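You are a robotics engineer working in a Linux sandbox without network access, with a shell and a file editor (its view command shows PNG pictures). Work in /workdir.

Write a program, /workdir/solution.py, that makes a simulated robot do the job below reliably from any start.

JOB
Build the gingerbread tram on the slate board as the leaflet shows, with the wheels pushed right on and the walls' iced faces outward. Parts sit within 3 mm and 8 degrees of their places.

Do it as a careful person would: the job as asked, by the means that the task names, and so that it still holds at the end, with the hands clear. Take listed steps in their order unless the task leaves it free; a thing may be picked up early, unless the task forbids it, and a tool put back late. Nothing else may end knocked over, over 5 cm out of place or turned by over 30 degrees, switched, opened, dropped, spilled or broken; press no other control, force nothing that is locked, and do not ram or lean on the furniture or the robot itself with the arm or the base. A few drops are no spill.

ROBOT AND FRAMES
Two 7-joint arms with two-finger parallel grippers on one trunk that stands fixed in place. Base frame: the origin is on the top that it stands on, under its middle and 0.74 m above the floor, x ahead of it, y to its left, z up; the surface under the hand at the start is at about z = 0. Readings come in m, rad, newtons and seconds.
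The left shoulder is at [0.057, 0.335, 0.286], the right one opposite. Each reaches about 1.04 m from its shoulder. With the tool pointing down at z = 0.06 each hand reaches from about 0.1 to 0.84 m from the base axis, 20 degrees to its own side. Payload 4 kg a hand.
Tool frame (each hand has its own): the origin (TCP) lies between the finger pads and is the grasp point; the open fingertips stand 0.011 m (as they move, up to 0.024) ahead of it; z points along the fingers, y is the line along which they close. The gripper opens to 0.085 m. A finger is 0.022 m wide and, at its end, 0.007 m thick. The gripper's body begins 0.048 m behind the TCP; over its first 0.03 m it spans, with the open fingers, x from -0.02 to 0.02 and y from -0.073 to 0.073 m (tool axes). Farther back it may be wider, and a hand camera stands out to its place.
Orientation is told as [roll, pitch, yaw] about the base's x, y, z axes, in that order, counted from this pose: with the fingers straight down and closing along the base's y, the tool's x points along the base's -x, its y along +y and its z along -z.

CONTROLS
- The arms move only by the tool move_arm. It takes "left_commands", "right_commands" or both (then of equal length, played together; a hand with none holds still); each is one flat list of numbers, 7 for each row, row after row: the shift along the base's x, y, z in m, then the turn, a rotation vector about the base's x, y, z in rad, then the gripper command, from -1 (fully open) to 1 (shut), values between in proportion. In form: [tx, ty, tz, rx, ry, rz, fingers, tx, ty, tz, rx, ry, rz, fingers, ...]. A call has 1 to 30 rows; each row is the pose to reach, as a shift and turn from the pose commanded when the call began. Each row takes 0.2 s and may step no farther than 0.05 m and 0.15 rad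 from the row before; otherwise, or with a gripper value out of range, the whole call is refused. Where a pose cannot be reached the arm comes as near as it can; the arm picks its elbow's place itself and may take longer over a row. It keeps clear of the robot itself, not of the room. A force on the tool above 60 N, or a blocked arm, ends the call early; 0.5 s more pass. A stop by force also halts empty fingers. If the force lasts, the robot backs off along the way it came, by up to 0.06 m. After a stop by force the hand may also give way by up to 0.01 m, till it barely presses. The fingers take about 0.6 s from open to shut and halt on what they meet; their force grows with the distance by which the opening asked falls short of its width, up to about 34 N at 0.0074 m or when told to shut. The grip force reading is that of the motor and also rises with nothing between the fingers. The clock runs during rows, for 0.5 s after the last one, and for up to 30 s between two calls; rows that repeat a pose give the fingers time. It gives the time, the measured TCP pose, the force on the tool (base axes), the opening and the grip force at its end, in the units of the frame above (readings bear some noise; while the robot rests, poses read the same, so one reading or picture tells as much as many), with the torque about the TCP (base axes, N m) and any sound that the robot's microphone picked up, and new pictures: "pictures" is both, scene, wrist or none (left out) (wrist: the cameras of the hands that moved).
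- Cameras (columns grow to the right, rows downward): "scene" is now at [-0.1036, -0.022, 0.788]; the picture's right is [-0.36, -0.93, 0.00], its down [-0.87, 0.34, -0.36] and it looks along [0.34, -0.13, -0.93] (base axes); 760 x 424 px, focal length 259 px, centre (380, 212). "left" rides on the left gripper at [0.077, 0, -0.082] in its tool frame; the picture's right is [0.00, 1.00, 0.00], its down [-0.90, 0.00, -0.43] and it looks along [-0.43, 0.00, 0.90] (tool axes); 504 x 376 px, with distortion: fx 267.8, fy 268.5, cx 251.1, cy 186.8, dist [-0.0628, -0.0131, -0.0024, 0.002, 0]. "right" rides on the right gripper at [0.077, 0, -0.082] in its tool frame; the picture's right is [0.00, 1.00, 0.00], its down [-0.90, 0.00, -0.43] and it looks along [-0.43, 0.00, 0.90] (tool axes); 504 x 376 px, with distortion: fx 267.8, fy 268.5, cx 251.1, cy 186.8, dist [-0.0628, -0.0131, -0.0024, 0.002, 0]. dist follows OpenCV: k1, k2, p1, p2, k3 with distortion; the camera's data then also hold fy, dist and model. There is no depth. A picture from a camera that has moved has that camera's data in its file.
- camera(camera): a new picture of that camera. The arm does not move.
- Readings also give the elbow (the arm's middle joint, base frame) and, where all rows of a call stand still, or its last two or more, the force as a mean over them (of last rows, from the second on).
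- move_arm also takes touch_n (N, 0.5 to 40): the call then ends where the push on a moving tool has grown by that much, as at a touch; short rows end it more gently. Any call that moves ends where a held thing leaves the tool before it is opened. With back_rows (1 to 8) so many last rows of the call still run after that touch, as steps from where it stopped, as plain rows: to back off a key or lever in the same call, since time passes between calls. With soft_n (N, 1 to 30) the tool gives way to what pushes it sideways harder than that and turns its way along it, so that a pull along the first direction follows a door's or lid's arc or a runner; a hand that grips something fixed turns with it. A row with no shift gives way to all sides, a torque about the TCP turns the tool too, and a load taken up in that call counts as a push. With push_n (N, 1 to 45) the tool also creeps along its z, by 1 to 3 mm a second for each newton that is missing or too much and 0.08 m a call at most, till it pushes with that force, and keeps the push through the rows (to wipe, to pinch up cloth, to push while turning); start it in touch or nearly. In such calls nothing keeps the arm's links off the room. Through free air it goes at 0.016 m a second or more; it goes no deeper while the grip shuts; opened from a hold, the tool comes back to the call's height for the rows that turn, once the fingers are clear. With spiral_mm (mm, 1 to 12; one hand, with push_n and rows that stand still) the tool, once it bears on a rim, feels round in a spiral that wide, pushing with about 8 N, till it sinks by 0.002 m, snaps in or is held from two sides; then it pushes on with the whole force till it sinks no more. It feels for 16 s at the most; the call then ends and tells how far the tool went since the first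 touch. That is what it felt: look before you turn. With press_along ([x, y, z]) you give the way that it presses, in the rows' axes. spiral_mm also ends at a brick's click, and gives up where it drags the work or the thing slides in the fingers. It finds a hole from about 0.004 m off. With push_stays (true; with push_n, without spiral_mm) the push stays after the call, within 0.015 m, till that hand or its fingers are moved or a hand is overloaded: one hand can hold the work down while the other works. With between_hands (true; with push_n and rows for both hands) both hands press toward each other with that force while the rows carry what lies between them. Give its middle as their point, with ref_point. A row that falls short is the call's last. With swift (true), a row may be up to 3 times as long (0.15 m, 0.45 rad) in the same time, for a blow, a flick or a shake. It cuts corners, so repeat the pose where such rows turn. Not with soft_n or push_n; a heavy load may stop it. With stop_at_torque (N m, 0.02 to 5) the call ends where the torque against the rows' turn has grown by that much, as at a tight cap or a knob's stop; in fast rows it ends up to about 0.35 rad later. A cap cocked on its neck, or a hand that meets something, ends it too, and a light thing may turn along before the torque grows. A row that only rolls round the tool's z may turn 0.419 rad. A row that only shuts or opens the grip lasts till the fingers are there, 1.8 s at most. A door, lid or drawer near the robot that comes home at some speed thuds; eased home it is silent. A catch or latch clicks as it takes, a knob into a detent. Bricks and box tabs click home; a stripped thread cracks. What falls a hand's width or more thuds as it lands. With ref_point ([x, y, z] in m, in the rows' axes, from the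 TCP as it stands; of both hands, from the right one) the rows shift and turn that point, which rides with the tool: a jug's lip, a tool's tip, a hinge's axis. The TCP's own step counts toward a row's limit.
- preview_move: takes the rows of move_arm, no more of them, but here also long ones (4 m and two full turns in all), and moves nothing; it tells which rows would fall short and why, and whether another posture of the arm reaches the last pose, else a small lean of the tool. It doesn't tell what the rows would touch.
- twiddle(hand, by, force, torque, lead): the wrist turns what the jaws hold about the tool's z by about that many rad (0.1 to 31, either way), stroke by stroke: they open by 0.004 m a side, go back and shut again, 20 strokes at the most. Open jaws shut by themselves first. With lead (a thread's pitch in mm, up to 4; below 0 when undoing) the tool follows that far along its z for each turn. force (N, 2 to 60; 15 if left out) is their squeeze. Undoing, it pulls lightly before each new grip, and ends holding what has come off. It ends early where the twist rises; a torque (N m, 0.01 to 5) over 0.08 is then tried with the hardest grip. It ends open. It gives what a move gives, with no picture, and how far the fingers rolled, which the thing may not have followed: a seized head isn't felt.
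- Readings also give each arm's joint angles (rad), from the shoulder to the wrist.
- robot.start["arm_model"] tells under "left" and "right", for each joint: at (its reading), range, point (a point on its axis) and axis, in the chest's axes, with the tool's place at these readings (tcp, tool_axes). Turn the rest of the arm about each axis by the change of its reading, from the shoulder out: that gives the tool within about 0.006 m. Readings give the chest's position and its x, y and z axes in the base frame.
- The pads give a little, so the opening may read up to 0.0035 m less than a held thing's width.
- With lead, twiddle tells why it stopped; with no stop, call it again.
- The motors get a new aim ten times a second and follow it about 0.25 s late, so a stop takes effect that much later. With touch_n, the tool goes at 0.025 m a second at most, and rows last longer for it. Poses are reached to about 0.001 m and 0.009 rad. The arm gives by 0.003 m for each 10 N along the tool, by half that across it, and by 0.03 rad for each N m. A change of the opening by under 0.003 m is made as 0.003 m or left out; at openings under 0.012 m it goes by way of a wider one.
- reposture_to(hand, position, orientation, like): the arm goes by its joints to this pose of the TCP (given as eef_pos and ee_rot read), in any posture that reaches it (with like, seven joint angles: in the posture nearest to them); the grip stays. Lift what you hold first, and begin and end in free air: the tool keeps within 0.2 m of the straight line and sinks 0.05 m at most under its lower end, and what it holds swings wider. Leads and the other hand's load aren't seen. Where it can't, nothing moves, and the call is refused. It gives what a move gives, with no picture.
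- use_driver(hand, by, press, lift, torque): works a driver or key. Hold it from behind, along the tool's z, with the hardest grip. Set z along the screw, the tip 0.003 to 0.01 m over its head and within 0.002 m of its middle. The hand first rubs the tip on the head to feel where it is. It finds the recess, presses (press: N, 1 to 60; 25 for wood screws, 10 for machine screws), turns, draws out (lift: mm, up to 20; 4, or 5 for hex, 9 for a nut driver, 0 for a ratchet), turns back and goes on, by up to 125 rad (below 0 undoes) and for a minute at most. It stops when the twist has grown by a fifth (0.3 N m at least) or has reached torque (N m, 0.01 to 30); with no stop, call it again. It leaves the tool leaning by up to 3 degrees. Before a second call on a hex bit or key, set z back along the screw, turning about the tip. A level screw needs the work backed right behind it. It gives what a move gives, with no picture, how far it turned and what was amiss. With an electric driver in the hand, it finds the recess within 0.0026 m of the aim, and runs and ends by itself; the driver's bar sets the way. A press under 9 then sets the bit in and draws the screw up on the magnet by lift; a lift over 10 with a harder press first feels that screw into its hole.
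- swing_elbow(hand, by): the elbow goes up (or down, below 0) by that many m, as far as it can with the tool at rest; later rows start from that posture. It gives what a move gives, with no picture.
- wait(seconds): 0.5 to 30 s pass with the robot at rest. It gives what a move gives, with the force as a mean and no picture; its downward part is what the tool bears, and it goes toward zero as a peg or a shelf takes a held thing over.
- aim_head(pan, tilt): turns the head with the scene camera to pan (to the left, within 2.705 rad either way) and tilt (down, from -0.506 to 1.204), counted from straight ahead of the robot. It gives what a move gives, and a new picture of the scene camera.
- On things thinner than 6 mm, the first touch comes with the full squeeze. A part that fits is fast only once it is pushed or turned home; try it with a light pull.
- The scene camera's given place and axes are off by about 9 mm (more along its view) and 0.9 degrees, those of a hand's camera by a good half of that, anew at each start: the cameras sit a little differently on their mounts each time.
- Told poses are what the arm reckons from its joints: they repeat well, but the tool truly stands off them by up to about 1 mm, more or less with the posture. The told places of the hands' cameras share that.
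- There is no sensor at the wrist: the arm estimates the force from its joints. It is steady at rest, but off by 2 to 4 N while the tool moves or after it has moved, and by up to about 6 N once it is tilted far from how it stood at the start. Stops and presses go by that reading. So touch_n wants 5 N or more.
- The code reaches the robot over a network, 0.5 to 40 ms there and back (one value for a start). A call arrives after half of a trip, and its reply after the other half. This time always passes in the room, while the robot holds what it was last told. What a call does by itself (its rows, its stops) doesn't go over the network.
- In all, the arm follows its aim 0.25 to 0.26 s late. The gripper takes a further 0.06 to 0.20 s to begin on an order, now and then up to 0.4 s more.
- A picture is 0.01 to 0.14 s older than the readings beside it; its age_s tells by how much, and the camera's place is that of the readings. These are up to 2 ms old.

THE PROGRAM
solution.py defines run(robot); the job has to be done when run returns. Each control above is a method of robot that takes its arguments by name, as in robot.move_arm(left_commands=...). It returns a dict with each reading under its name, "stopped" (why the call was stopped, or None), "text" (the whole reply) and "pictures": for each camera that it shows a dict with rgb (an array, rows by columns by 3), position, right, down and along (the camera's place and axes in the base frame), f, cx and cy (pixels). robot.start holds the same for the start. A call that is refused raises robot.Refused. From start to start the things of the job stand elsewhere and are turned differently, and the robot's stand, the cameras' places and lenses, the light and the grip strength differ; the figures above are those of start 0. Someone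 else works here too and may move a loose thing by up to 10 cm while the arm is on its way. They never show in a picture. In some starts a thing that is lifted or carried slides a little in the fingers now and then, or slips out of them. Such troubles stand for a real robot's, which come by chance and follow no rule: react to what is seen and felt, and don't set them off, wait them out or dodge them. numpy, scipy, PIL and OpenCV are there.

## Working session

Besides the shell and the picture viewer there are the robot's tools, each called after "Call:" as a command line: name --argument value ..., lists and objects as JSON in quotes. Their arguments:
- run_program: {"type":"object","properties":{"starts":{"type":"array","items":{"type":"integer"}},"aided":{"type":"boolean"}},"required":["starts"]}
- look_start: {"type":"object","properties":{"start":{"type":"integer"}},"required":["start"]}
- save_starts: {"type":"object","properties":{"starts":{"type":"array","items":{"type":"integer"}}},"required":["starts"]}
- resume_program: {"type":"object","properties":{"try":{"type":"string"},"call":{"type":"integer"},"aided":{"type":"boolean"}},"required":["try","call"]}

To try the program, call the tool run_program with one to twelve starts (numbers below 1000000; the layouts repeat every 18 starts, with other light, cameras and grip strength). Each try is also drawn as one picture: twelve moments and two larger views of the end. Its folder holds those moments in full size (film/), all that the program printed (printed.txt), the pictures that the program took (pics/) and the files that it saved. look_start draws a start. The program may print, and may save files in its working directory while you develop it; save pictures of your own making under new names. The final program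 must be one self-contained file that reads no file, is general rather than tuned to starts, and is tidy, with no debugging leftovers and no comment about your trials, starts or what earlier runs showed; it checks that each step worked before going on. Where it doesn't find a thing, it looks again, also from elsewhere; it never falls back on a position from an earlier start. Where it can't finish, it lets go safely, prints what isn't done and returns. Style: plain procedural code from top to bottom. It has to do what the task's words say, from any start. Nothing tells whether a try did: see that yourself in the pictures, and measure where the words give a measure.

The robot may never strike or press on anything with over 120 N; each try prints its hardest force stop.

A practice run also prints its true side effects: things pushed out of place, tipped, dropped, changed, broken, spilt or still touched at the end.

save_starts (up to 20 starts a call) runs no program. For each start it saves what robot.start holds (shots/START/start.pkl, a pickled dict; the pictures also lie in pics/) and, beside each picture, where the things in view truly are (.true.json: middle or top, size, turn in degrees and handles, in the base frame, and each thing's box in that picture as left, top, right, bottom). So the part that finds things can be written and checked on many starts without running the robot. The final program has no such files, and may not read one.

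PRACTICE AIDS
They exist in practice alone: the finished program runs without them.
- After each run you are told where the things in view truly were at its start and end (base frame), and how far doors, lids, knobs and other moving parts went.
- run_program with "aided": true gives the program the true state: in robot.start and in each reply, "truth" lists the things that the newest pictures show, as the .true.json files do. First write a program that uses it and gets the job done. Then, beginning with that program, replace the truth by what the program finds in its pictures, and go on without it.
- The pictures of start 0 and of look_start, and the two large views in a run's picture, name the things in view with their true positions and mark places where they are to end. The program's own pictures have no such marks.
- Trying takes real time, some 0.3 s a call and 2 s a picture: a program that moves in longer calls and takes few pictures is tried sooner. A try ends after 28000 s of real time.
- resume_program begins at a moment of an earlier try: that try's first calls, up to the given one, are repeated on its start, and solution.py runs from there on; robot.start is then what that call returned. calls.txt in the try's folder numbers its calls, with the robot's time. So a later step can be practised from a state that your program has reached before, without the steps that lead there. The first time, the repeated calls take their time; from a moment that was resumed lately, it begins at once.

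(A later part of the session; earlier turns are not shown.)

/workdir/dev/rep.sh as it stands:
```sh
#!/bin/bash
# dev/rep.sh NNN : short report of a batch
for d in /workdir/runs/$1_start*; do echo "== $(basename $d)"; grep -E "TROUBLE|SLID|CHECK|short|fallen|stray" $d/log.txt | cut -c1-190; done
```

```bash
cd /workdir && cat src/f_build.py
```

```text
# ---------------------------------------------------------------- choosing a grip

# 'in': how far from home the part first touches the tram and where it has caught (mm), and the push that it needs (N).
# 'ends': how far its openings lie from its middle (mm).
# 'holds', best first: the point between the pads, the axis along which they close, the part's width there, and how far
# the fingertips may go beyond the point (mm).
KINDS = {
    'wheel': {'in': (15, 7, 11), 'ends': 0, 'holds': [((0, 8.3, 0), 'x', 28, 12)]},
    'floor': {'in': (13, 7.5, 20), 'ends': 32,
              'holds': [((0, 0, 17), 'x', 40, 6), ((0, 0, 5), 'y', 54, 8), ((0, 0, 17), 'y', 24, 6)]},
    'end wall': {'in': (14, 6, 12), 'ends': 0, 'holds': [((0, 0, 44), 'x', 74, 7), ((0, 0, 56), 'y', 6, 9)]},
    'side wall': {'in': (60, 22, 12), 'ends': 70,
                  'holds': [((0, 0, 52), 'y', 6, 13), ((45, 0, 30), 'z', 60, 7), ((-45, 0, 30), 'z', 60, 7)]},
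    'roof': {'in': (16, 8, 12), 'ends': 70,
             'holds': [((0, 0, 13), 'y', 30, 6), ((45, 0, 3), 'y', 56, 8), ((-45, 0, 3), 'y', 56, 8)]},
    'sign': {'in': (10, 2, 11), 'ends': 0,
             'holds': [((0, 0, 9), 'x', 34, 8), ((0, 0, 9), 'y', 15, 8), ((0, 0, 9), 'z', 18, 8)]},
    'pantograph': {'in': (13, 5, 11), 'ends': 0, 'holds': [((0, 0, 24), 'y', 6, 10), ((0, 0, 19), 'x', 50, 7)]}}
CLOSING = {'x': at(yaw=90), 'y': at(), 'z': at(roll=90)}

# Guesses at a slide in the fingers (mm down, degrees of swing), and shifts (mm) for a part that has missed its opening.
SLIDES = [(0, 0), (4, 0), (2, 7), (2, -7), (9, 0), (2, 15), (2, -15), (8, 10), (8, -10), (-5, 0), (2, 25), (2, -25)]
PECKS = [(0, 0), (0, 0), (1.2, 0), (-1.2, 0), (0, 1.1), (0, -1.1), (2.3, 0), (-2.3, 0)]

# The leaflet's steps: the part, its place on the board, and the parts that take it.
STEPS = [*[(f'wheel {k + 1}', at(x, y, 31.4, 0 if y > 0 else 180), ['board'])
           for k, (x, y) in enumerate(rectangle(64, 39.4))],
         ('floor', at(0, 0, 46), ['board']),
         ('end wall 1', at(70, 0, 56, -90), ['floor']), ('end wall 2', at(-70, 0, 56, 90), ['floor']),
         ('side wall 1', at(0, 23, 56), ['end wall 1', 'end wall 2']),
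         ('side wall 2', at(0, -23, 56, 180), ['end wall 1', 'end wall 2']),
         ('roof', at(0, 0, 116), ['end wall 1', 'end wall 2', 'side wall 1', 'side wall 2']),
         ('sign 1', at(70, 0, 122, -90), ['roof', 'end wall 1']), ('sign 2', at(-70, 0, 122, 90), ['roof', 'end wall 2']),
         ('pantograph', at(0, 0, 136), ['roof'])]
PLACE = {'board': np.eye(4), **{name: pose for name, pose, _ in STEPS}}
SUPPORTS = {name: supports for name, _, supports in STEPS}


def kind(name):
    return name.rstrip(' 1234')


def alike_turns(name):
    """The turns that leave the part as it looks."""
    if kind(name) == 'wheel':
        return [at(yaw=yaw, pitch=spin) for yaw in (0, 180) for spin in range(0, 360, 45)]
    return [np.eye(4)] if 'wall' in name else [np.eye(4), HALF_TURN]


def grips(name, hand):
    """Every way for the hand to hold the part. It is cheaper with the camera on the side of the outer face."""
    for (rank, (centre, axis, width, depth)), (k, turn), lean, flip in itertools.product(
            enumerate(KINDS[kind(name)]['holds']), enumerate(alike_turns(name)), range(0, 360, 15), (0, 180)):
        hold = at(*centre) @ CLOSING[axis] @ at(pitch=lean) @ at(yaw=flip) @ DOWN
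        yield {'key': (hand, rank, k, lean, flip), 'hand': hand, 'turn': turn, 'width': width * MM, 'depth': depth * MM,
               'hold': behind(hold, fingertip_lead(width * MM) - depth * MM),
               'opening': min((width + (10 if kind(name) == 'wheel' else 16)) * MM, FULLY_OPEN),
               'cost': 0.5 * rank + 0.8 * max(-hold[1, 0], 0)}


def cleared(name, grip, obstacles=()):
    """The grip made just shallow enough to touch nothing but the part at each of its stations, with its whole cost."""
    def gap(back, openings, own):
        return min(clearance(behind(pose @ grip['hold'], back), opening, [*all_but([name]), *obstacles, (SOLID[name], pose @ own)])
                   for pose in grip['stations'] for opening in openings)

    back, openings = grip['depth'], (grip['width'] + 2 * MM, grip['opening'])
    if gap(back, openings, np.eye(4)) < 0.7 * MM:
        return dict(grip, cost=np.inf)
    for step in (8 * MM, 4 * MM, 2 * MM, 1 * MM, 0.5 * MM):
        if back - step > -0.1 * MM and gap(back - step, openings, np.eye(4)) >= 0.7 * MM:
            back -= step
    hold = behind(grip['hold'], back)
    cost = grip['cost'] + 0.6 * (back / grip['depth']) ** 2 + 100 * max(0.004 - gap(back + 0.004, openings[1:], NOWHERE), 0)
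    cost += 2 * sum(awkwardness(grip['hand'], pose @ hold) for pose in grip['stations'][bool(obstacles):])
    return dict(grip, hold=hold, cost=cost)


def cheapest(options, judge):
    """The best of the options. The judge adds the cost that takes long to work out, while an option can still win."""
    best = {'cost': 7}
    for option in sorted(options, key=lambda option: option['cost']):
        if option['cost'] < best['cost']:
            best = min(best, judge(option), key=lambda option: option['cost'])
    if 'hand' not in best:
        raise Trouble('there is no way to take hold of it')
    NOTE('grip', best.get('key'), best['cost'], len(best.get('stations', [])), 'hold' in best and best['hold'][:3, 3] / MM)
    return best


def choose_grip(name, tried):
    """The best hand and hold for the part as it lies: one that also reaches its place, or else one to pass it on from."""
    options, end = [], POSE['board'] @ PLACE[name]
    for grip in itertools.chain(*(grips(name, hand) for hand in HANDS)):
        start = POSE[name] @ grip['turn']
        leans = tilt(start @ grip['hold']), tilt(end @ grip['hold'])
        cost = grip['cost'] + 1.5 * leans[0] + 0.5 * abs(start[1, 3] - SIDE[grip['hand']] * 0.3) + 0.4 * tried.count(grip['key'])
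        if leans[0] < 0.9:
            options.append(dict(grip, cost=cost + 2.5, stations=[start]))
        if leans[0] < 0.9 and leans[1] < 0.6:
            options.append(dict(grip, cost=cost + 1.5 * leans[1], stations=[start, end]))
    return cheapest(options, lambda grip: cleared(name, grip))


# ---------------------------------------------------------------- taking a part

def outer_lookout(hand, pose, name):
    """Behind the pose and to its side, if possible on the side of the part's outer face."""
    aside = 0.06 * np.sign(pose[:3, 1] @ POSE[name][:3, 1] + 0.5)
    return lookouts(hand, pose, 0.08, (aside, -aside))[0]


def lose(name):
    CARRIER.pop(name, None)
    POSE[name] = NOWHERE


def close_on(name, grip, pose):
    """Brings the open fingers round the part, which is at this pose, and closes them gently."""
    hand, goal = grip['hand'], pose @ grip['hold']
    move(hand, goal, step=0.005, touch_n=10)
    if norm((tool(hand) - goal)[:3, 3]) > 3 * MM:
        raise Trouble(f'the fingers have met something on their way to the {name}')
    width = set_fingers(hand, max(grip['width'] - 5 * MM, grip['width'] / 2))
    NOTE('width', width / MM, NOW[hand + '_finger_force'], NOW[hand + '_ft_force'])
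    if not holding(hand) or width > grip['width'] + 2 * MM:
        raise Trouble(f'the fingers have missed the {name}')
    POSE[name], CARRIER[name] = inv(tool(hand)) @ pose, hand


def pick(name, grip):
    hand, hold, names = grip['hand'], grip['turn'] @ grip['hold'], group(name)
    planned = POSE[name] @ hold
    OPENING[hand] = grip['opening']
    travel(hand, outer_lookout(hand, planned, name), planned)
    views = [look(hand)]
    found = spot(views[0], names, POSE[names[0]], 0.13)
    if found is None:
        SHOW(name + ' unseen', views)
        put(names, NOWHERE)
        raise Trouble(f'the {names[0]} is not where it was seen')
    put(names, found['pose'])
    change = way_between(planned, POSE[name] @ hold)
    if norm(change[:3]) > 10 * MM or norm(change[3:]) > 0.15:
        raise Trouble(f'the {names[0]} has been moved')
    turned = POSE[name] @ HALF_TURN
    if 'wall' in name and favour(views, [(SOLID[name], turned)], [(SOLID[name], POSE[name])], all_but([name])) > 0.5:
        POSE[name] = turned
        raise Trouble(f'the {name} has its iced face the other way')

    hover = fingertip_lead(grip['opening']) + 8 * MM - corners([(SOLID[name], inv(hold))])[:, 2].min()
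    go(hand, behind(POSE[name] @ hold, max(hover, 0.07)), behind(POSE[name] @ hold, hover))
    views.append(look(hand))
    put(names, fit(views, names, ON_TABLE)['pose'])
    found = fit(views, [name], SEATED)
    NOTE('part', name, as_six(inv(POSE[name]) @ found['pose']) / MM, found['share'], found['count'], 'z', POSE[names[0]][2, 3] / MM)
    if found['share'] < 0.5:
        SHOW(name + ' unclear', views)
        lose(name)
        raise Trouble(f'the {name} is not as expected')
    POSE[name] = found['pose']
    SHOW(name + ' pick', views)

    grip['from'] = POSE[name] @ grip['turn']
    go(hand, behind(POSE[name] @ hold, hover))
    close_on(name, grip, grip['from'])
    go(hand, above(AIM[hand], 0.025), step=0.004)


def release(hand):
    """Opens the fingers a little and draws them back from whatever they held."""
    for name in load_of(hand):
        POSE[name] = tool(hand) @ POSE[name] if holding(hand) else NOWHERE
        del CARRIER[name]
    set_fingers(hand, max(NOW[hand + '_grip_width'] + 9 * MM, 15 * MM))
    move(hand, behind(AIM[hand], 0.05), step=0.015)


def choose_meeting(name, giver, grip):
    """Poses high over the table in which the giver can hold the part out and the other hand can take this grip."""
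    def judge(option):
        poses = (giver, option['give']), (grip['hand'], option['take'])
        if min(clearance(pose, FULLY_OPEN, all_but([]), load_of(hand)) for hand, pose in poses) < 0.01:
            return dict(option, cost=np.inf)
        return dict(option, cost=option['cost'] + sum(posture(hand, behind(pose, back))[1] for hand, pose in poses for back in (0, 0.12)))

    options = []
    for heading, lean, spin in itertools.product((60, 90, 120), (60, 90), range(0, 360, 45)):
        give = frame(0.38, 0, 0.29) @ at(yaw=SIDE[giver] * heading) @ at(pitch=lean) @ at(yaw=spin) @ DOWN
        take = give @ POSE[name] @ grip['turn'] @ grip['hold']
        options.append({'hand': giver, 'give': give, 'take': take, 'cost': tilt(take)})
    best = cheapest(options, judge)
    return best['give'], best['take']


def hand_over(name, old):
    """Passes the part to the other hand, in a grip that suits its place. Gives that grip."""
    giver, taker = old['hand'], other(old['hand'])
    move(giver, raised(AIM[giver], TRAVEL_HEIGHT))
    follow(name, giver, [look(giver)])
    open_air, end = frame(1, 0, 1), POSE['board'] @ PLACE[name]
    giving_hand = [(solid, open_air) for solid in (gripper(old['width']), gripper(old['opening']), WRIST)]
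    options = [dict(grip, cost=grip['cost'] + 3 * tilt(end @ grip['hold']), stations=[open_air @ POSE[name] @ grip['turn'], end])
               for grip in grips(name, taker) if tilt(end @ grip['hold']) < 0.6]
    grip = cheapest(options, lambda grip: cleared(name, grip, giving_hand))
    give, take = choose_meeting(name, giver, grip)

    OPENING[taker] = grip['opening']
    swing(giver, behind(give, 0.12))
    swing(taker, behind(take, 0.12))
    go(giver, give)
    go(taker, behind(take, 0.05))
    SHOW(name + ' meet', [look(taker), look(giver)])
    try:
        close_on(name, grip, tool(giver) @ POSE[name] @ grip['turn'])
    except Trouble:
        release(taker)
        raise
    set_fingers(giver, old['opening'])
    move(giver, behind(give, 0.12), step=0.015)
    bottom = corners([(SOLID[name], old['from'])])[:, 2].min()
    grip['from'] = frame(*old['from'][:2, 3], bottom - SOLID[name]['low'][2], yaw_of(end))
    return grip


def thin(hand):
    """Whether the hand holds a flat part by its faces, so that its own camera sees only the edge."""
    return NOW[hand + '_grip_width'] < 9 * MM


def look_across(hand):
    """A picture of the hand's load over the tram, taken from the side by the other hand, if it can get there."""
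    watcher, centre = other(hand), tool(hand)
    if norm((tool(watcher) - centre)[:3, 3]) > 0.3:
        options = []
        for yaw in -SIDE[watcher] * np.radians(range(40, 141, 20)):
            pose = raised(frame(*centre[:3, 3], yaw) @ frame(-0.16, 0, 0.12, pitch=-0.35) @ DOWN, TRAVEL_HEIGHT)
            if clearance(pose, FULLY_OPEN, all_but([])) > 0.01:
                options.append((posture(watcher, pose)[1] + 2 * abs(pose[:3, 1] @ centre[:3, 1]) ** 2, pose))
        for _, pose in sorted(options, key=lambda option: option[0])[:3]:
            OPENING[watcher] = FULLY_OPEN
            try:
                swing(watcher, pose)
                break
            except Trouble as trouble:
                print(f'No picture from there: {trouble}')
        else:
            return []
    view = look(watcher)
    found = fit([view], group('board'), ON_TABLE, (6, 3, 2, 2))
    NOTE('across', as_six(inv(POSE['board']) @ found['pose']) / MM, found['share'], found['count'])
    return [set_right(view, found['pose'])] if found['share'] > 0.5 else []


def follow(name, hand, views):
    """Fits the part's pose in the fingers, where it may have slid or swung. False if it can't be made out."""
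    if not holding(hand):
        raise Trouble(f'the {name} has slipped out of the fingers')
    pads, part = views[0]['tool'], [(SOLID[name], POSE[name])]
    bare = [dict(view, hidden=[body for body in view['hidden'] if body[0] is not SOLID[name]]) for view in views]
    steady = refine(bare, part, pads, [0.6 * MM, 1.2 * MM, 0.6 * MM, 0.004, 0.01, 0.004], all_but([]), (4, 2, 2))
    best, least = steady, 1.15 * merit(steady)
    for depth, pitch in SLIDES[:0 if thin(hand) and len(views) == 1 else None]:
        if best['share'] > (0.9 if (depth, pitch) in SLIDES[:4] else 0.65):
            break
        slid = refine(bare, part, pads @ at(z=depth, pitch=pitch), [2.5 * MM, 0.7 * MM, 3 * MM, 0.004, 0.08, 0.004], all_but([]), (9, 4, 2, 2))
        if merit(slid) > max(least, merit(best)) and slid['share'] > 0.5:
            best = slid
    NOTE('held' if best is steady else 'SLID', name, as_six(inv(pads) @ best['pose']) / MM, best['share'], best['count'], steady['share'], len(views))
    POSE[name] = inv(pads) @ best['pose'] @ POSE[name]
    return best['share'] > 0.45 or thin(hand) and len(views) == 1


# ---------------------------------------------------------------- setting a part in

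def way_out(name):
    """The direction in which the part would come off the tram."""
    return POSE['board'][:3, :3] @ PLACE[name][:3, 1 if kind(name) == 'wheel' else 2]


def look_at_place(name, hand, clear):
    """Carries the part over the tram and takes pictures from both sides of its place."""
    tram = group('board')
    for _ in range(3):
        if lost('board'):
            find('board', [])
        board = POSE['board']
        home = board @ PLACE[name] @ inv(POSE[name])
        poses = lookouts(hand, shifted(home, way_out(name) * clear), 0.05, (0.085, -0.085))
        travel(hand, *poses, home)
        views = [look(hand)]
        follow(name, hand, views)
        found = spot(views[0], tram, board, 0.13)
        put(tram, found['pose'] if found else NOWHERE)
        if norm(corners([(BOARD, board)]) - corners([(BOARD, POSE['board'])])).max() < 15 * MM:
            for pose in poses[1:]:
                go(hand, pose)
                views.append(look(hand))
            put(tram, fit(views, tram, ON_TABLE)['pose'])
            return [set_right(view, fit([view], tram, SLIGHTLY, (2, 2))['pose']) for view in views]
        SHOW(name + ' no board', views)
    raise Trouble('the board does not stay in sight')


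def judge_place(name, views):
    """Where the part belongs, judged by the parts that take it."""
    supports = SUPPORTS[name]
    near = fit(views, supports, [0.5 * MM] * 3 + [0.004, 0.004, 0.008], (2, 2))
    NOTE('place', POSE['board'][:3, 3] / MM, as_six(inv(POSE[supports[0]]) @ near['pose']) / MM, near['share'], near['count'])
    return near['pose'] @ inv(PLACE[supports[0]]) @ PLACE[name]


def look_closely(name, hand, earlier):
    """Measures the tram and the part in the fingers anew. Gives the part's place, or None if either is unclear."""
    view, before = look(hand), POSE['board']
    found = fit([view], group('board'), SHOVED, (12, 6, 3, 2))
    if found['share'] < 0.5:
        SHOW(name + ' lost tram', [view])
        return None
    put(group('board'), found['pose'])
    earlier[:] = [set_right(old, before) for old in earlier]
    views = [view] + (look_across(hand) if thin(hand) else [])
    clear = follow(name, hand, views)
    SHOW(name + ' place', views)
    return judge_place(name, earlier + [view]) if clear else None


def line_up(hand, goal, tip, out):
    """The arm stops anywhere within its dead band, so it comes in anew till the part's tip is right over its place."""
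    for k in range(5):
        off = place(goal, tip) - place(tool(hand), tip)
        if k and norm(np.cross(off, out)) < (0.22 + 0.05 * k) * MM:
            break
        aim = shifted(goal, place(goal, tip) - goal[:3, 3] - tool(hand)[:3, :3] @ tip) if k else goal
        go(hand, shifted(aim, (2 * out + 1.5 * np.array([np.cos(2.4 * k), np.sin(2.4 * k), 0]) + UP) * MM), aim)


def at_distance(hand, home, out, distance):
    """The commanded pose, moved along the way out till it is so far from home."""
    return shifted(AIM[hand], out * (distance - (AIM[hand] - home)[:3, 3] @ out))


def push(hand, home, out, distance, force):
    """Pushes gently along the way in till the part is so far from home, or bears. Gives the distance that is left."""
    move(hand, at_distance(hand, home, out, distance), step=0.001, touch_n=force)
    NOTE('pushed', POSE['board'][:3, :3].T @ (tool(hand) - home)[:3, 3] / MM, NOW[hand + '_ft_force'])
    return (tool(hand) - home)[:3, 3] @ out


def has_caught(name, pose, goal):
    """Whether the part, at this pose, has entered at both its ends and stands straight."""
    ends = np.outer(BOTH, [KINDS[kind(name)]['ends'] * MM, 0, 0])
    off, out = place(pose, ends) - place(goal, ends), way_out(name)
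    NOTE('caught', name, off @ out / MM, norm(np.cross(off, out)) / MM, norm(way_between(goal, pose)[3:]))
    return (max(off @ out) < (KINDS[kind(name)]['in'][1] + 3.7) * MM and norm(np.cross(off, out)).max() < 4 * MM
            and norm(way_between(goal, pose)[3:]) < 0.12)


def insert(name, hand):
    """Starts the part into its opening, makes sure by sight that it has caught, and pushes it home."""
    touch, catch, force = np.multiply(KINDS[kind(name)]['in'], (MM, MM, 1))
    earlier = look_at_place(name, hand, touch + 5 * MM)
    entry = above(shifted(judge_place(name, earlier) @ inv(POSE[name]), way_out(name) * (touch + 4 * MM)), 4 * MM)
    go(hand, above(entry, 0.03), entry)
    for along, across in PECKS:
        goal = look_closely(name, hand, earlier)
        if goal is None:
            raise Trouble(f'the {name} and its place are not both to be seen')
        home, out = goal @ inv(POSE[name]), way_out(name)
        home = shifted(home, (along * np.cross(out, home[:3, 1]) + across * home[:3, 1]) * MM)
        tip = place(POSE[name], [0, 0, 0 if kind(name) == 'wheel' else SOLID[name]['low'][2]])
        line_up(hand, shifted(home, out * (touch + 3 * MM)), tip, out)
        push(hand, home, out, catch, 9)
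        goal = look_closely(name, hand, earlier)
        if goal is not None and has_caught(name, tool(hand) @ POSE[name], goal):
            if push(hand, goal @ inv(POSE[name]), out, -2.5 * MM, force) < 4 * MM:
                return
        go(hand, at_distance(hand, home, out, touch + 6 * MM), step=0.004)
    raise Trouble(f'the {name} does not go in')


def check(name, hand):
    """Makes sure by sight that the part sits in its place."""
    park(other(hand))
    tram, views = group('board'), []
    POSE[name], CARRIER[name] = POSE['board'] @ PLACE[name], 'board'
    for pose in lookouts(hand, AIM[hand], 0.03, (0.07, -0.07)):
        go(hand, pose)
        views.append(look(hand))
    put([*tram, name], fit(views, tram, ON_TABLE)['pose'])
    views = [set_right(view, fit([view], tram, SLIGHTLY, (2, 2))['pose']) for view in views]
    goal = judge_place(name, views)
    spread = [0.7 * MM, 3 * MM, 0.7 * MM] if kind(name) == 'wheel' else [0.7 * MM, 0.7 * MM, 3 * MM]
    found = fit(views, [name], spread + [0.03] * 3, (8, 4, 2), goal)
    off = as_six(inv(goal) @ found['pose'])
    there = found['share'] > 0.3 and shows(views, [name], found['pose'])
    NOTE('CHECK', name, off / MM, found['share'], found['count'], there)
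    SHOW(name + ' check', views)
    if not there or np.abs(off[:3]).max() > 3 * MM or norm(off[3:]) > 0.08:
        POSE[name] = found['pose'] if there else NOWHERE
        del CARRIER[name]
        raise Trouble(f'the {name} does not sit in its place')


# ---------------------------------------------------------------- the job

def put_back(name, grip):
    """Sets the part down where it was taken."""
    hand, goal = grip['hand'], grip['from'] @ inv(POSE[name])
    travel(hand, above(goal, 0.03))
    move(hand, above(goal, -2 * MM), step=0.002, touch_n=8)
    release(hand)


def locate(name, near):
    """Finds the part again: with its holder, or on its own."""
    if name in CARRIER:
        find(CARRIER[name], [])
        return
    find_fallen(name, near)
    if kind(name) == 'wheel':
        POSE[name] = POSE[name] @ frame(pitch=np.arctan2(POSE[name][2, 0], POSE[name][2, 2]))


def build(name):
    """Sets one part in, and begins again from whatever state a mishap leaves."""
    grip, tried, near = None, [], POSE['board'][:3, 3]
    for _ in range(10):
        try:
            if grip and not (load_of(grip['hand']) and holding(grip['hand'])):
                release(grip['hand'])
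            elif grip and tried[-3:] == [grip['key']] * 3:
                put_back(name, grip)
            if CARRIER.get(name) not in HANDS:
                grip = None
                if lost(name):
                    locate(name, near)
                grip = choose_grip(name, tried)
                pick(name, grip)
            if len(grip['stations']) == 1:
                grip = hand_over(name, grip)
            insert(name, grip['hand'])
            release(grip['hand'])
            check(name, grip['hand'])
            return
        except Trouble as trouble:
            print(f'Trying the {name} again: {trouble}')
            NOTE('TROUBLE', name, trouble)
            if grip:
                SHOW(name + ' trouble', [look(grip['hand'])])
                tried.append(grip['key'])
                near = tool(grip['hand'])[:3, 3]
            else:
                put(group(name), NOWHERE)
    if CARRIER.get(name) in HANDS:
        put_back(name, grip)
    raise Trouble(f'the {name} could not be set in')


def finish():
    """Takes the hands out of the way and tells what is left to do."""
    for hand in HANDS:
        try:
            if load_of(hand):
                move(hand, above(AIM[hand], -AIM[hand][2, 3]), step=0.015, touch_n=8)
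                release(hand)
            park(hand)
        except Trouble as trouble:
            print(f'The {hand} hand stays where it is: {trouble}')
    missing = [name for name, _, _ in STEPS if CARRIER.get(name) != 'board']
    print('Not done: ' + ', '.join(missing) if missing else 'The tram is built.')


def run(robot):
    NOW.update(robot.start, robot=robot)
    AIM.update({hand: tool(hand) for hand in HANDS})
    try:
        survey()
        for name, _, _ in STEPS:
            build(name)
    except Trouble as trouble:
        print(f'Stopping: {trouble}')
    finish()
```

View /workdir/start0/pics/000_scene.png

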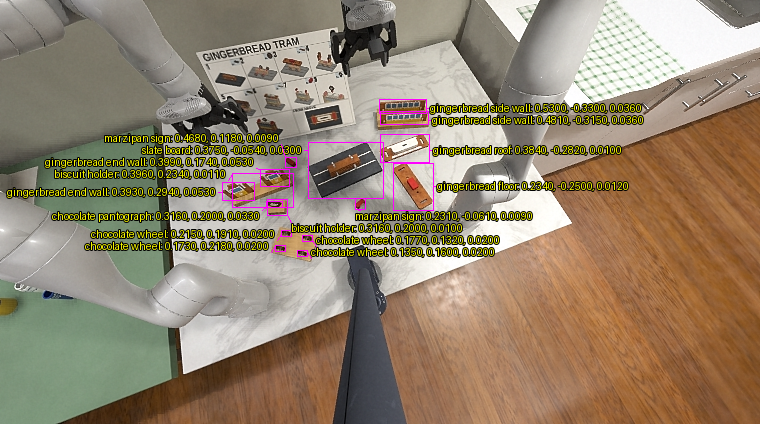

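```bash
cd /workdir && dev/rep.sh 030 | grep -v CHECK | head -70; cat dev/off.py dev/x5.py tmp/p5.py tmp/g1.py; ls runs | tail -20; df -h . | tail -1
```

```text
== 030_start10
[256 692/457] stray [162.5  30.   15. ] 0.030
[263 709/464] stray [172.5  35.    9. ] 0.097
[263 709/473] fallen floor [172.5  35.    9. ] [(0.2, 52), (0.18, 46), (0.24, 32), (0.23, 31), (0.11, 40), (0.11, 28), (0.1, 25), (0.08, 24)] [  200.35   -25.13    52.41 -1611.04   956.04 -1
[269 720/479] stray [167.5  85.    9. ] 0.051
[275 727/484] stray [170.   62.5   9. ] 0.104
[275 727/496] fallen floor [170.   62.5   9. ] [(0.26, 54), (0.22, 58), (0.21, 55), (0.18, 39), (0.16, 43), (0.13, 40), (0.12, 38), (0.13, 28)] [  197.      -5.75    23.63 -1192.81   970.21 
[282 747/505] TROUBLE floor the floor is nowhere to be seen
[305 804/537] stray [167.5  85.    9. ] 0.056
[311 812/544] stray [170.   62.5   9. ] 0.099
[311 812/552] fallen floor [170.   62.5   9. ] [(0.28, 43), (0.22, 47), (0.17, 52), (0.19, 47), (0.18, 44), (0.17, 39), (0.16, 38), (0.18, 34)] [  210.67   -14.62    57.08 -2070.24  1127.91 
[318 832/563] TROUBLE floor the floor is nowhere to be seen
[341 890/604] stray [167.5  85.    9. ] 0.055
[347 897/611] stray [170.   62.5   9. ] 0.100
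[347 897/626] fallen floor [170.   62.5   9. ] [(0.23, 54), (0.22, 37), (0.18, 39), (0.19, 36), (0.15, 42), (0.14, 40), (0.16, 31), (0.14, 27)] [ 206.12   -9.41   75.76  410.28 1118.42 1239.
[354 916/636] TROUBLE floor the floor is nowhere to be seen
[377 973/673] stray [167.5  85.    9. ] 0.053
[383 980/680] stray [170.   62.5   9. ] 0.103
[383 980/686] fallen floor [170.   62.5   9. ] [(0.24, 92), (0.3, 70), (0.22, 56), (0.22, 55), (0.24, 49), (0.17, 52), (0.15, 46), (0.13, 40)] [  228.37     5.29    68.2  -1483.81  1210.68 -
[390 999/700] TROUBLE floor the floor is nowhere to be seen
[413 1055/739] stray [167.5  85.    9. ] 0.056
[419 1062/747] stray [170.   62.5   9. ] 0.098
[419 1062/758] fallen floor [170.   62.5   9. ] [(0.33, 89), (0.32, 88), (0.26, 65), (0.23, 51), (0.21, 49), (0.2, 45), (0.15, 48), (0.1, 29)] [ 202.24    6.42   49.65  789.58  871.57 1397.9
[426 1081/768] TROUBLE floor the floor is nowhere to be seen
[449 1138/804] stray [167.5  85.    9. ] 0.055
[455 1145/809] stray [170.  65.   9.] 0.098
[455 1145/813] fallen floor [170.  65.   9.] [(0.28, 52), (0.23, 57), (0.22, 56), (0.15, 49), (0.2, 36), (0.12, 49), (0.11, 45), (0.12, 38)] [  199.58     0.94    -4.92  -941.68  1164.18 -11
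[462 1163/825] TROUBLE floor the floor is nowhere to be seen
[485 1219/864] stray [167.5  87.5   9. ] 0.053
[491 1226/870] stray [170.  65.   9.] 0.097
[491 1226/875] fallen floor [170.  65.   9.] [(0.32, 81), (0.21, 66), (0.21, 65), (0.23, 58), (0.22, 52), (0.21, 52), (0.15, 40), (0.13, 43)] [ 201.51    3.09   34.12  876.53  927.71 1373.8 
[498 1245/886] TROUBLE floor the floor is nowhere to be seen
[521 1302/924] stray [167.5  85.    9. ] 0.059
[527 1309/931] stray [170.   62.5   9. ] 0.100
[527 1309/936] fallen floor [170.   62.5   9. ] [(0.23, 58), (0.22, 57), (0.23, 46), (0.22, 45), (0.2, 48), (0.14, 45), (0.12, 27), (0.09, 22)] [ 206.27   -9.11   76.    437.05 1099.91 1253.
[534 1329/947] TROUBLE floor the floor is nowhere to be seen
[557 1386/983] stray [167.5  85.    9. ] 0.055
[563 1392/989] stray [170.   62.5   9. ] 0.106
[563 1392/994] fallen floor [170.   62.5   9. ] [(0.27, 113), (0.32, 88), (0.3, 82), (0.32, 62), (0.27, 72), (0.25, 64), (0.2, 51), (0.18, 52)] [  228.69    13.74    70.55 -1526.6   1177.52 
[570 1411/1005] TROUBLE floor the floor is nowhere to be seen
[593 1468/1038] stray [167.5  85.    9. ] 0.057
[599 1474/1043] stray [170.   62.5   9. ] 0.103
[599 1474/1047] fallen floor [170.   62.5   9. ] [(0.31, 81), (0.28, 76), (0.26, 70), (0.22, 73), (0.24, 59), (0.2, 61), (0.17, 39), (0.12, 36)] [  201.25     3.66    32.39  -913.55   893.49
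[606 1493/1057] TROUBLE floor the floor is nowhere to be seen
== 030_start11
[255 528/403] SLID end wall 2 [-1.69  0.73  4.32  1.74  2.14  1.2 ] 0.873 454 0.397 1
[277 560/429] short [0.36 0.92 1.83 3.77 3.5  3.66]
[435 863/660] SLID sign 2 [ 1.76  1.    6.61 -1.55 -2.39  1.59] 0.816 115 0.158 1
[473 927/752] SLID pantograph [ 1.06 -0.01 -1.47 -0.56  6.73  0.22] 0.732 41 0.679 2
[478 933/762] SLID pantograph [  1.8    1.9   -1.1   -0.55 -44.3    1.31] 0.821 23 0.679 2
== 030_start12
[295 611/455] SLID side wall 1 [ 0.61  0.07  0.86 -1.32  2.63 -3.76] 0.840 100 0.832 2
[409 803/614] TROUBLE sign 2 the sign 2 is not as expected
[419 824/626] stray [130.9  20.8  15. ] 0.626
[425 834/635] stray [130.9  23.3  15. ] 0.823
[425 834/645] fallen sign 2 [130.9  23.3  15. ] [(0.94, 102), (0.94, 101), (0.94, 101), (0.93, 100), (0.94, 99), (0.92, 101), (0.94, 94), (0.77, 107)] [ 131.78   21.63   -0.79  -23.59   19.1
[477 939/750] SLID pantograph [ 1.3  -1.28 -2.33 -2.36 20.08 -2.28] 0.789 30 0.686 2
[485 948/764] SLID pantograph [  0.1   -0.43  -0.42   3.33 -14.09   1.51] 0.865 32 0.815 2
[494 959/782] SLID pantograph [  0.79   0.01  -0.34  -0.24 -67.97   0.29] 0.840 21 0.680 2
== 030_start13
[207 464/354] TROUBLE floor the floor is not as expected
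[216 477/362] stray [ 237.8 -341.4    9. ] 0.432
[222 487/368] stray [ 225.3 -348.9    3. ] 0.539
[222 487/381] fallen floor [ 225.3 -348.9    3. ] [(0.96, 784), (0.96, 784), (0.96, 783), (0.96, 776), (0.96, 775), (0.96, 775), (0.99, 431), (0.99, 431)] [  223.95  -348.57     0.22     4.4
[239 540/413] SLID floor [-1.07  0.54  2.86 -1.28 10.77  1.35] 0.690 347 0.598 1
[243 545/419] SLID floor [ 0.12  0.26  0.06 -0.6  -4.46 -0.46] 0.674 324 0.581 1
[254 562/434] SLID floor [-0.21  0.18  0.19 -0.68 -2.06 -1.2 ] 0.625 338 0.573 1
[267 583/450] SLID floor [ 0.24 -0.3   0.    0.06 -4.86  1.9 ] 0.660 353 0.612 1
[289 617/479] short [ -1.44   1.67   0.31 -15.27 -16.94   7.78]
[309 648/509] SLID floor [-0.98 -0.12 -0.43  1.94  7.77 -1.89] 0.562 254 0.447 1
import glob,sys
exec(open('/workdir/solution.py').read())
def NOTE(*a): print(*[('%.3f' % x if isinstance(x, float) else x) for x in a])
def SHOW(*a): pass
def load(pat):
    d=pickle.load(open(sorted(glob.glob('/workdir/runs/'+pat+'*.pkl'))[0],'rb'))
    for D,k in((POSE,'POSE'),(CARRIER,'CARRIER'),(MOUNT,'MOUNT'),(NOW,'NOW'),(OPENING,'OPENING')): D.clear(); D.update(d.get(k,{}))
    for v in d['views']:
        v['rgb']=white_balanced(v['raw']); v['hidden']=[]
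        if 'tool' in v:
            fix=v['camera']@inv(v['told']@MOUNT[v['hand']])
            T=v['tools']
            v['hidden']=[(SOLID[n],fix@T[h][0]@POSE[n]) for h in HANDS for n in load_of(h)]+[(gripper(T[h][1]),fix@T[h][0]) for h in HANDS]+[(WRIST,fix@T[other(v['hand'])][0])]
    return d['views']
def zoom(v,bodies,box,sc=5):
    """turned picture, box in turned 1x px"""
    im=overlay(v,bodies,sc); x0,y0,x1,y1=[t*sc for t in box]; return im[y0:y1,x0:x1]
def mont(ims,out='/workdir/tmp/a.png',cols=1):
    H=max(i.shape[0] for i in ims);W=max(i.shape[1] for i in ims)
    ims=[cv2.copyMakeBorder(np.ascontiguousarray(i),0,H-i.shape[0],0,W-i.shape[1],0) for i in ims]
    while len(ims)%cols: ims.append(np.zeros_like(ims[0]))
    cv2.imwrite(out,np.vstack([np.hstack(ims[i:i+cols]) for i in range(0,len(ims),cols)]))

def run(robot):
    restore(robot, '024_start40/s055_survey.pkl')
    plan = [('wheel 1', (0.50, 0.16), 0.27), ('wheel 2', (0.38, 0.0), 0.13), ('wheel 3', (0.28, -0.1), 0.12), ('sign 1', (0.28, 0.1), 0.27), ('sign 2', (0.26, -0.03), 0.15), ('pantograph', (0.33, 0.45), 0.27),
            ('end wall 1', (0.5, 0.25), 0.27), ('side wall 1', (0.4, -0.45), 0.27), ('roof', (0.53, -0.1), 0.27), ('floor', (0.25, -0.12), 0.27)]
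    for name, xy, z in plan:
        try:
            grip = choose_grip(name, [])
            pick(name, grip); hand = grip['hand']
            goal = AIM[hand].copy(); goal[:3, 3] = *xy, z
            travel(hand, goal)
            set_fingers(hand, NOW[hand + '_grip_width'] + 5 * MM)
            NOTE(name, NOW['text'][-300:])
            del CARRIER[name]; POSE[name] = NOWHERE
            SHOW(name + ' dropped', [look(hand)])
        except Trouble as t:
            NOTE('TROUBLE', name, t)
    SHOW('all', [look_from_head()])
    for t in NOW['truth']: NOTE(t)
exec(open('/workdir/dev/off.py').read())
ims=[]
for pat in ('030_start9/s571','030_start9/s578','030_start9/s611','030_start14/s802'):
    vs=load(pat); name='pantograph'; K=all_but([name])
    t=time.time(); strays(vs,SOLID[name],POSE['board'][:3,3],K); print(time.time()-t)
    v=vs[1]; m=cv2.resize(unexplained(v,SOLID[name],K),(504,376),interpolation=cv2.INTER_NEAREST)
    im=v['raw'][:,:,::-1].astype(float); im=im*(1-m[...,None])+m[...,None]*[255,0,255]; ims.append(im.astype(np.uint8)[::-1,::-1])
mont(ims,cols=2)
exec(open('/workdir/dev/off.py').read())
load(sys.argv[1])
for name,_,_ in STEPS:
    t=time.time(); g=choose_grip(name,[]); tips=place(g['hold'],[0,0,fingertip_lead(g['width'])])/MM
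    print('   ',name,'tips',tips,'%.1fs'%(time.time()-t))
    POSE[name],CARRIER[name]=POSE['board']@PLACE[name],'board'
024_start40
025_start40
026_start40
027_start40
028_start40
029_start2
029_start4
029_start5
030_start10
030_start11
030_start12
030_start13
030_start14
030_start16
030_start6
030_start8
030_start9
031_start12
032_start12
033_start9
/dev/vda        252G  3.8G   78G   5% /
```

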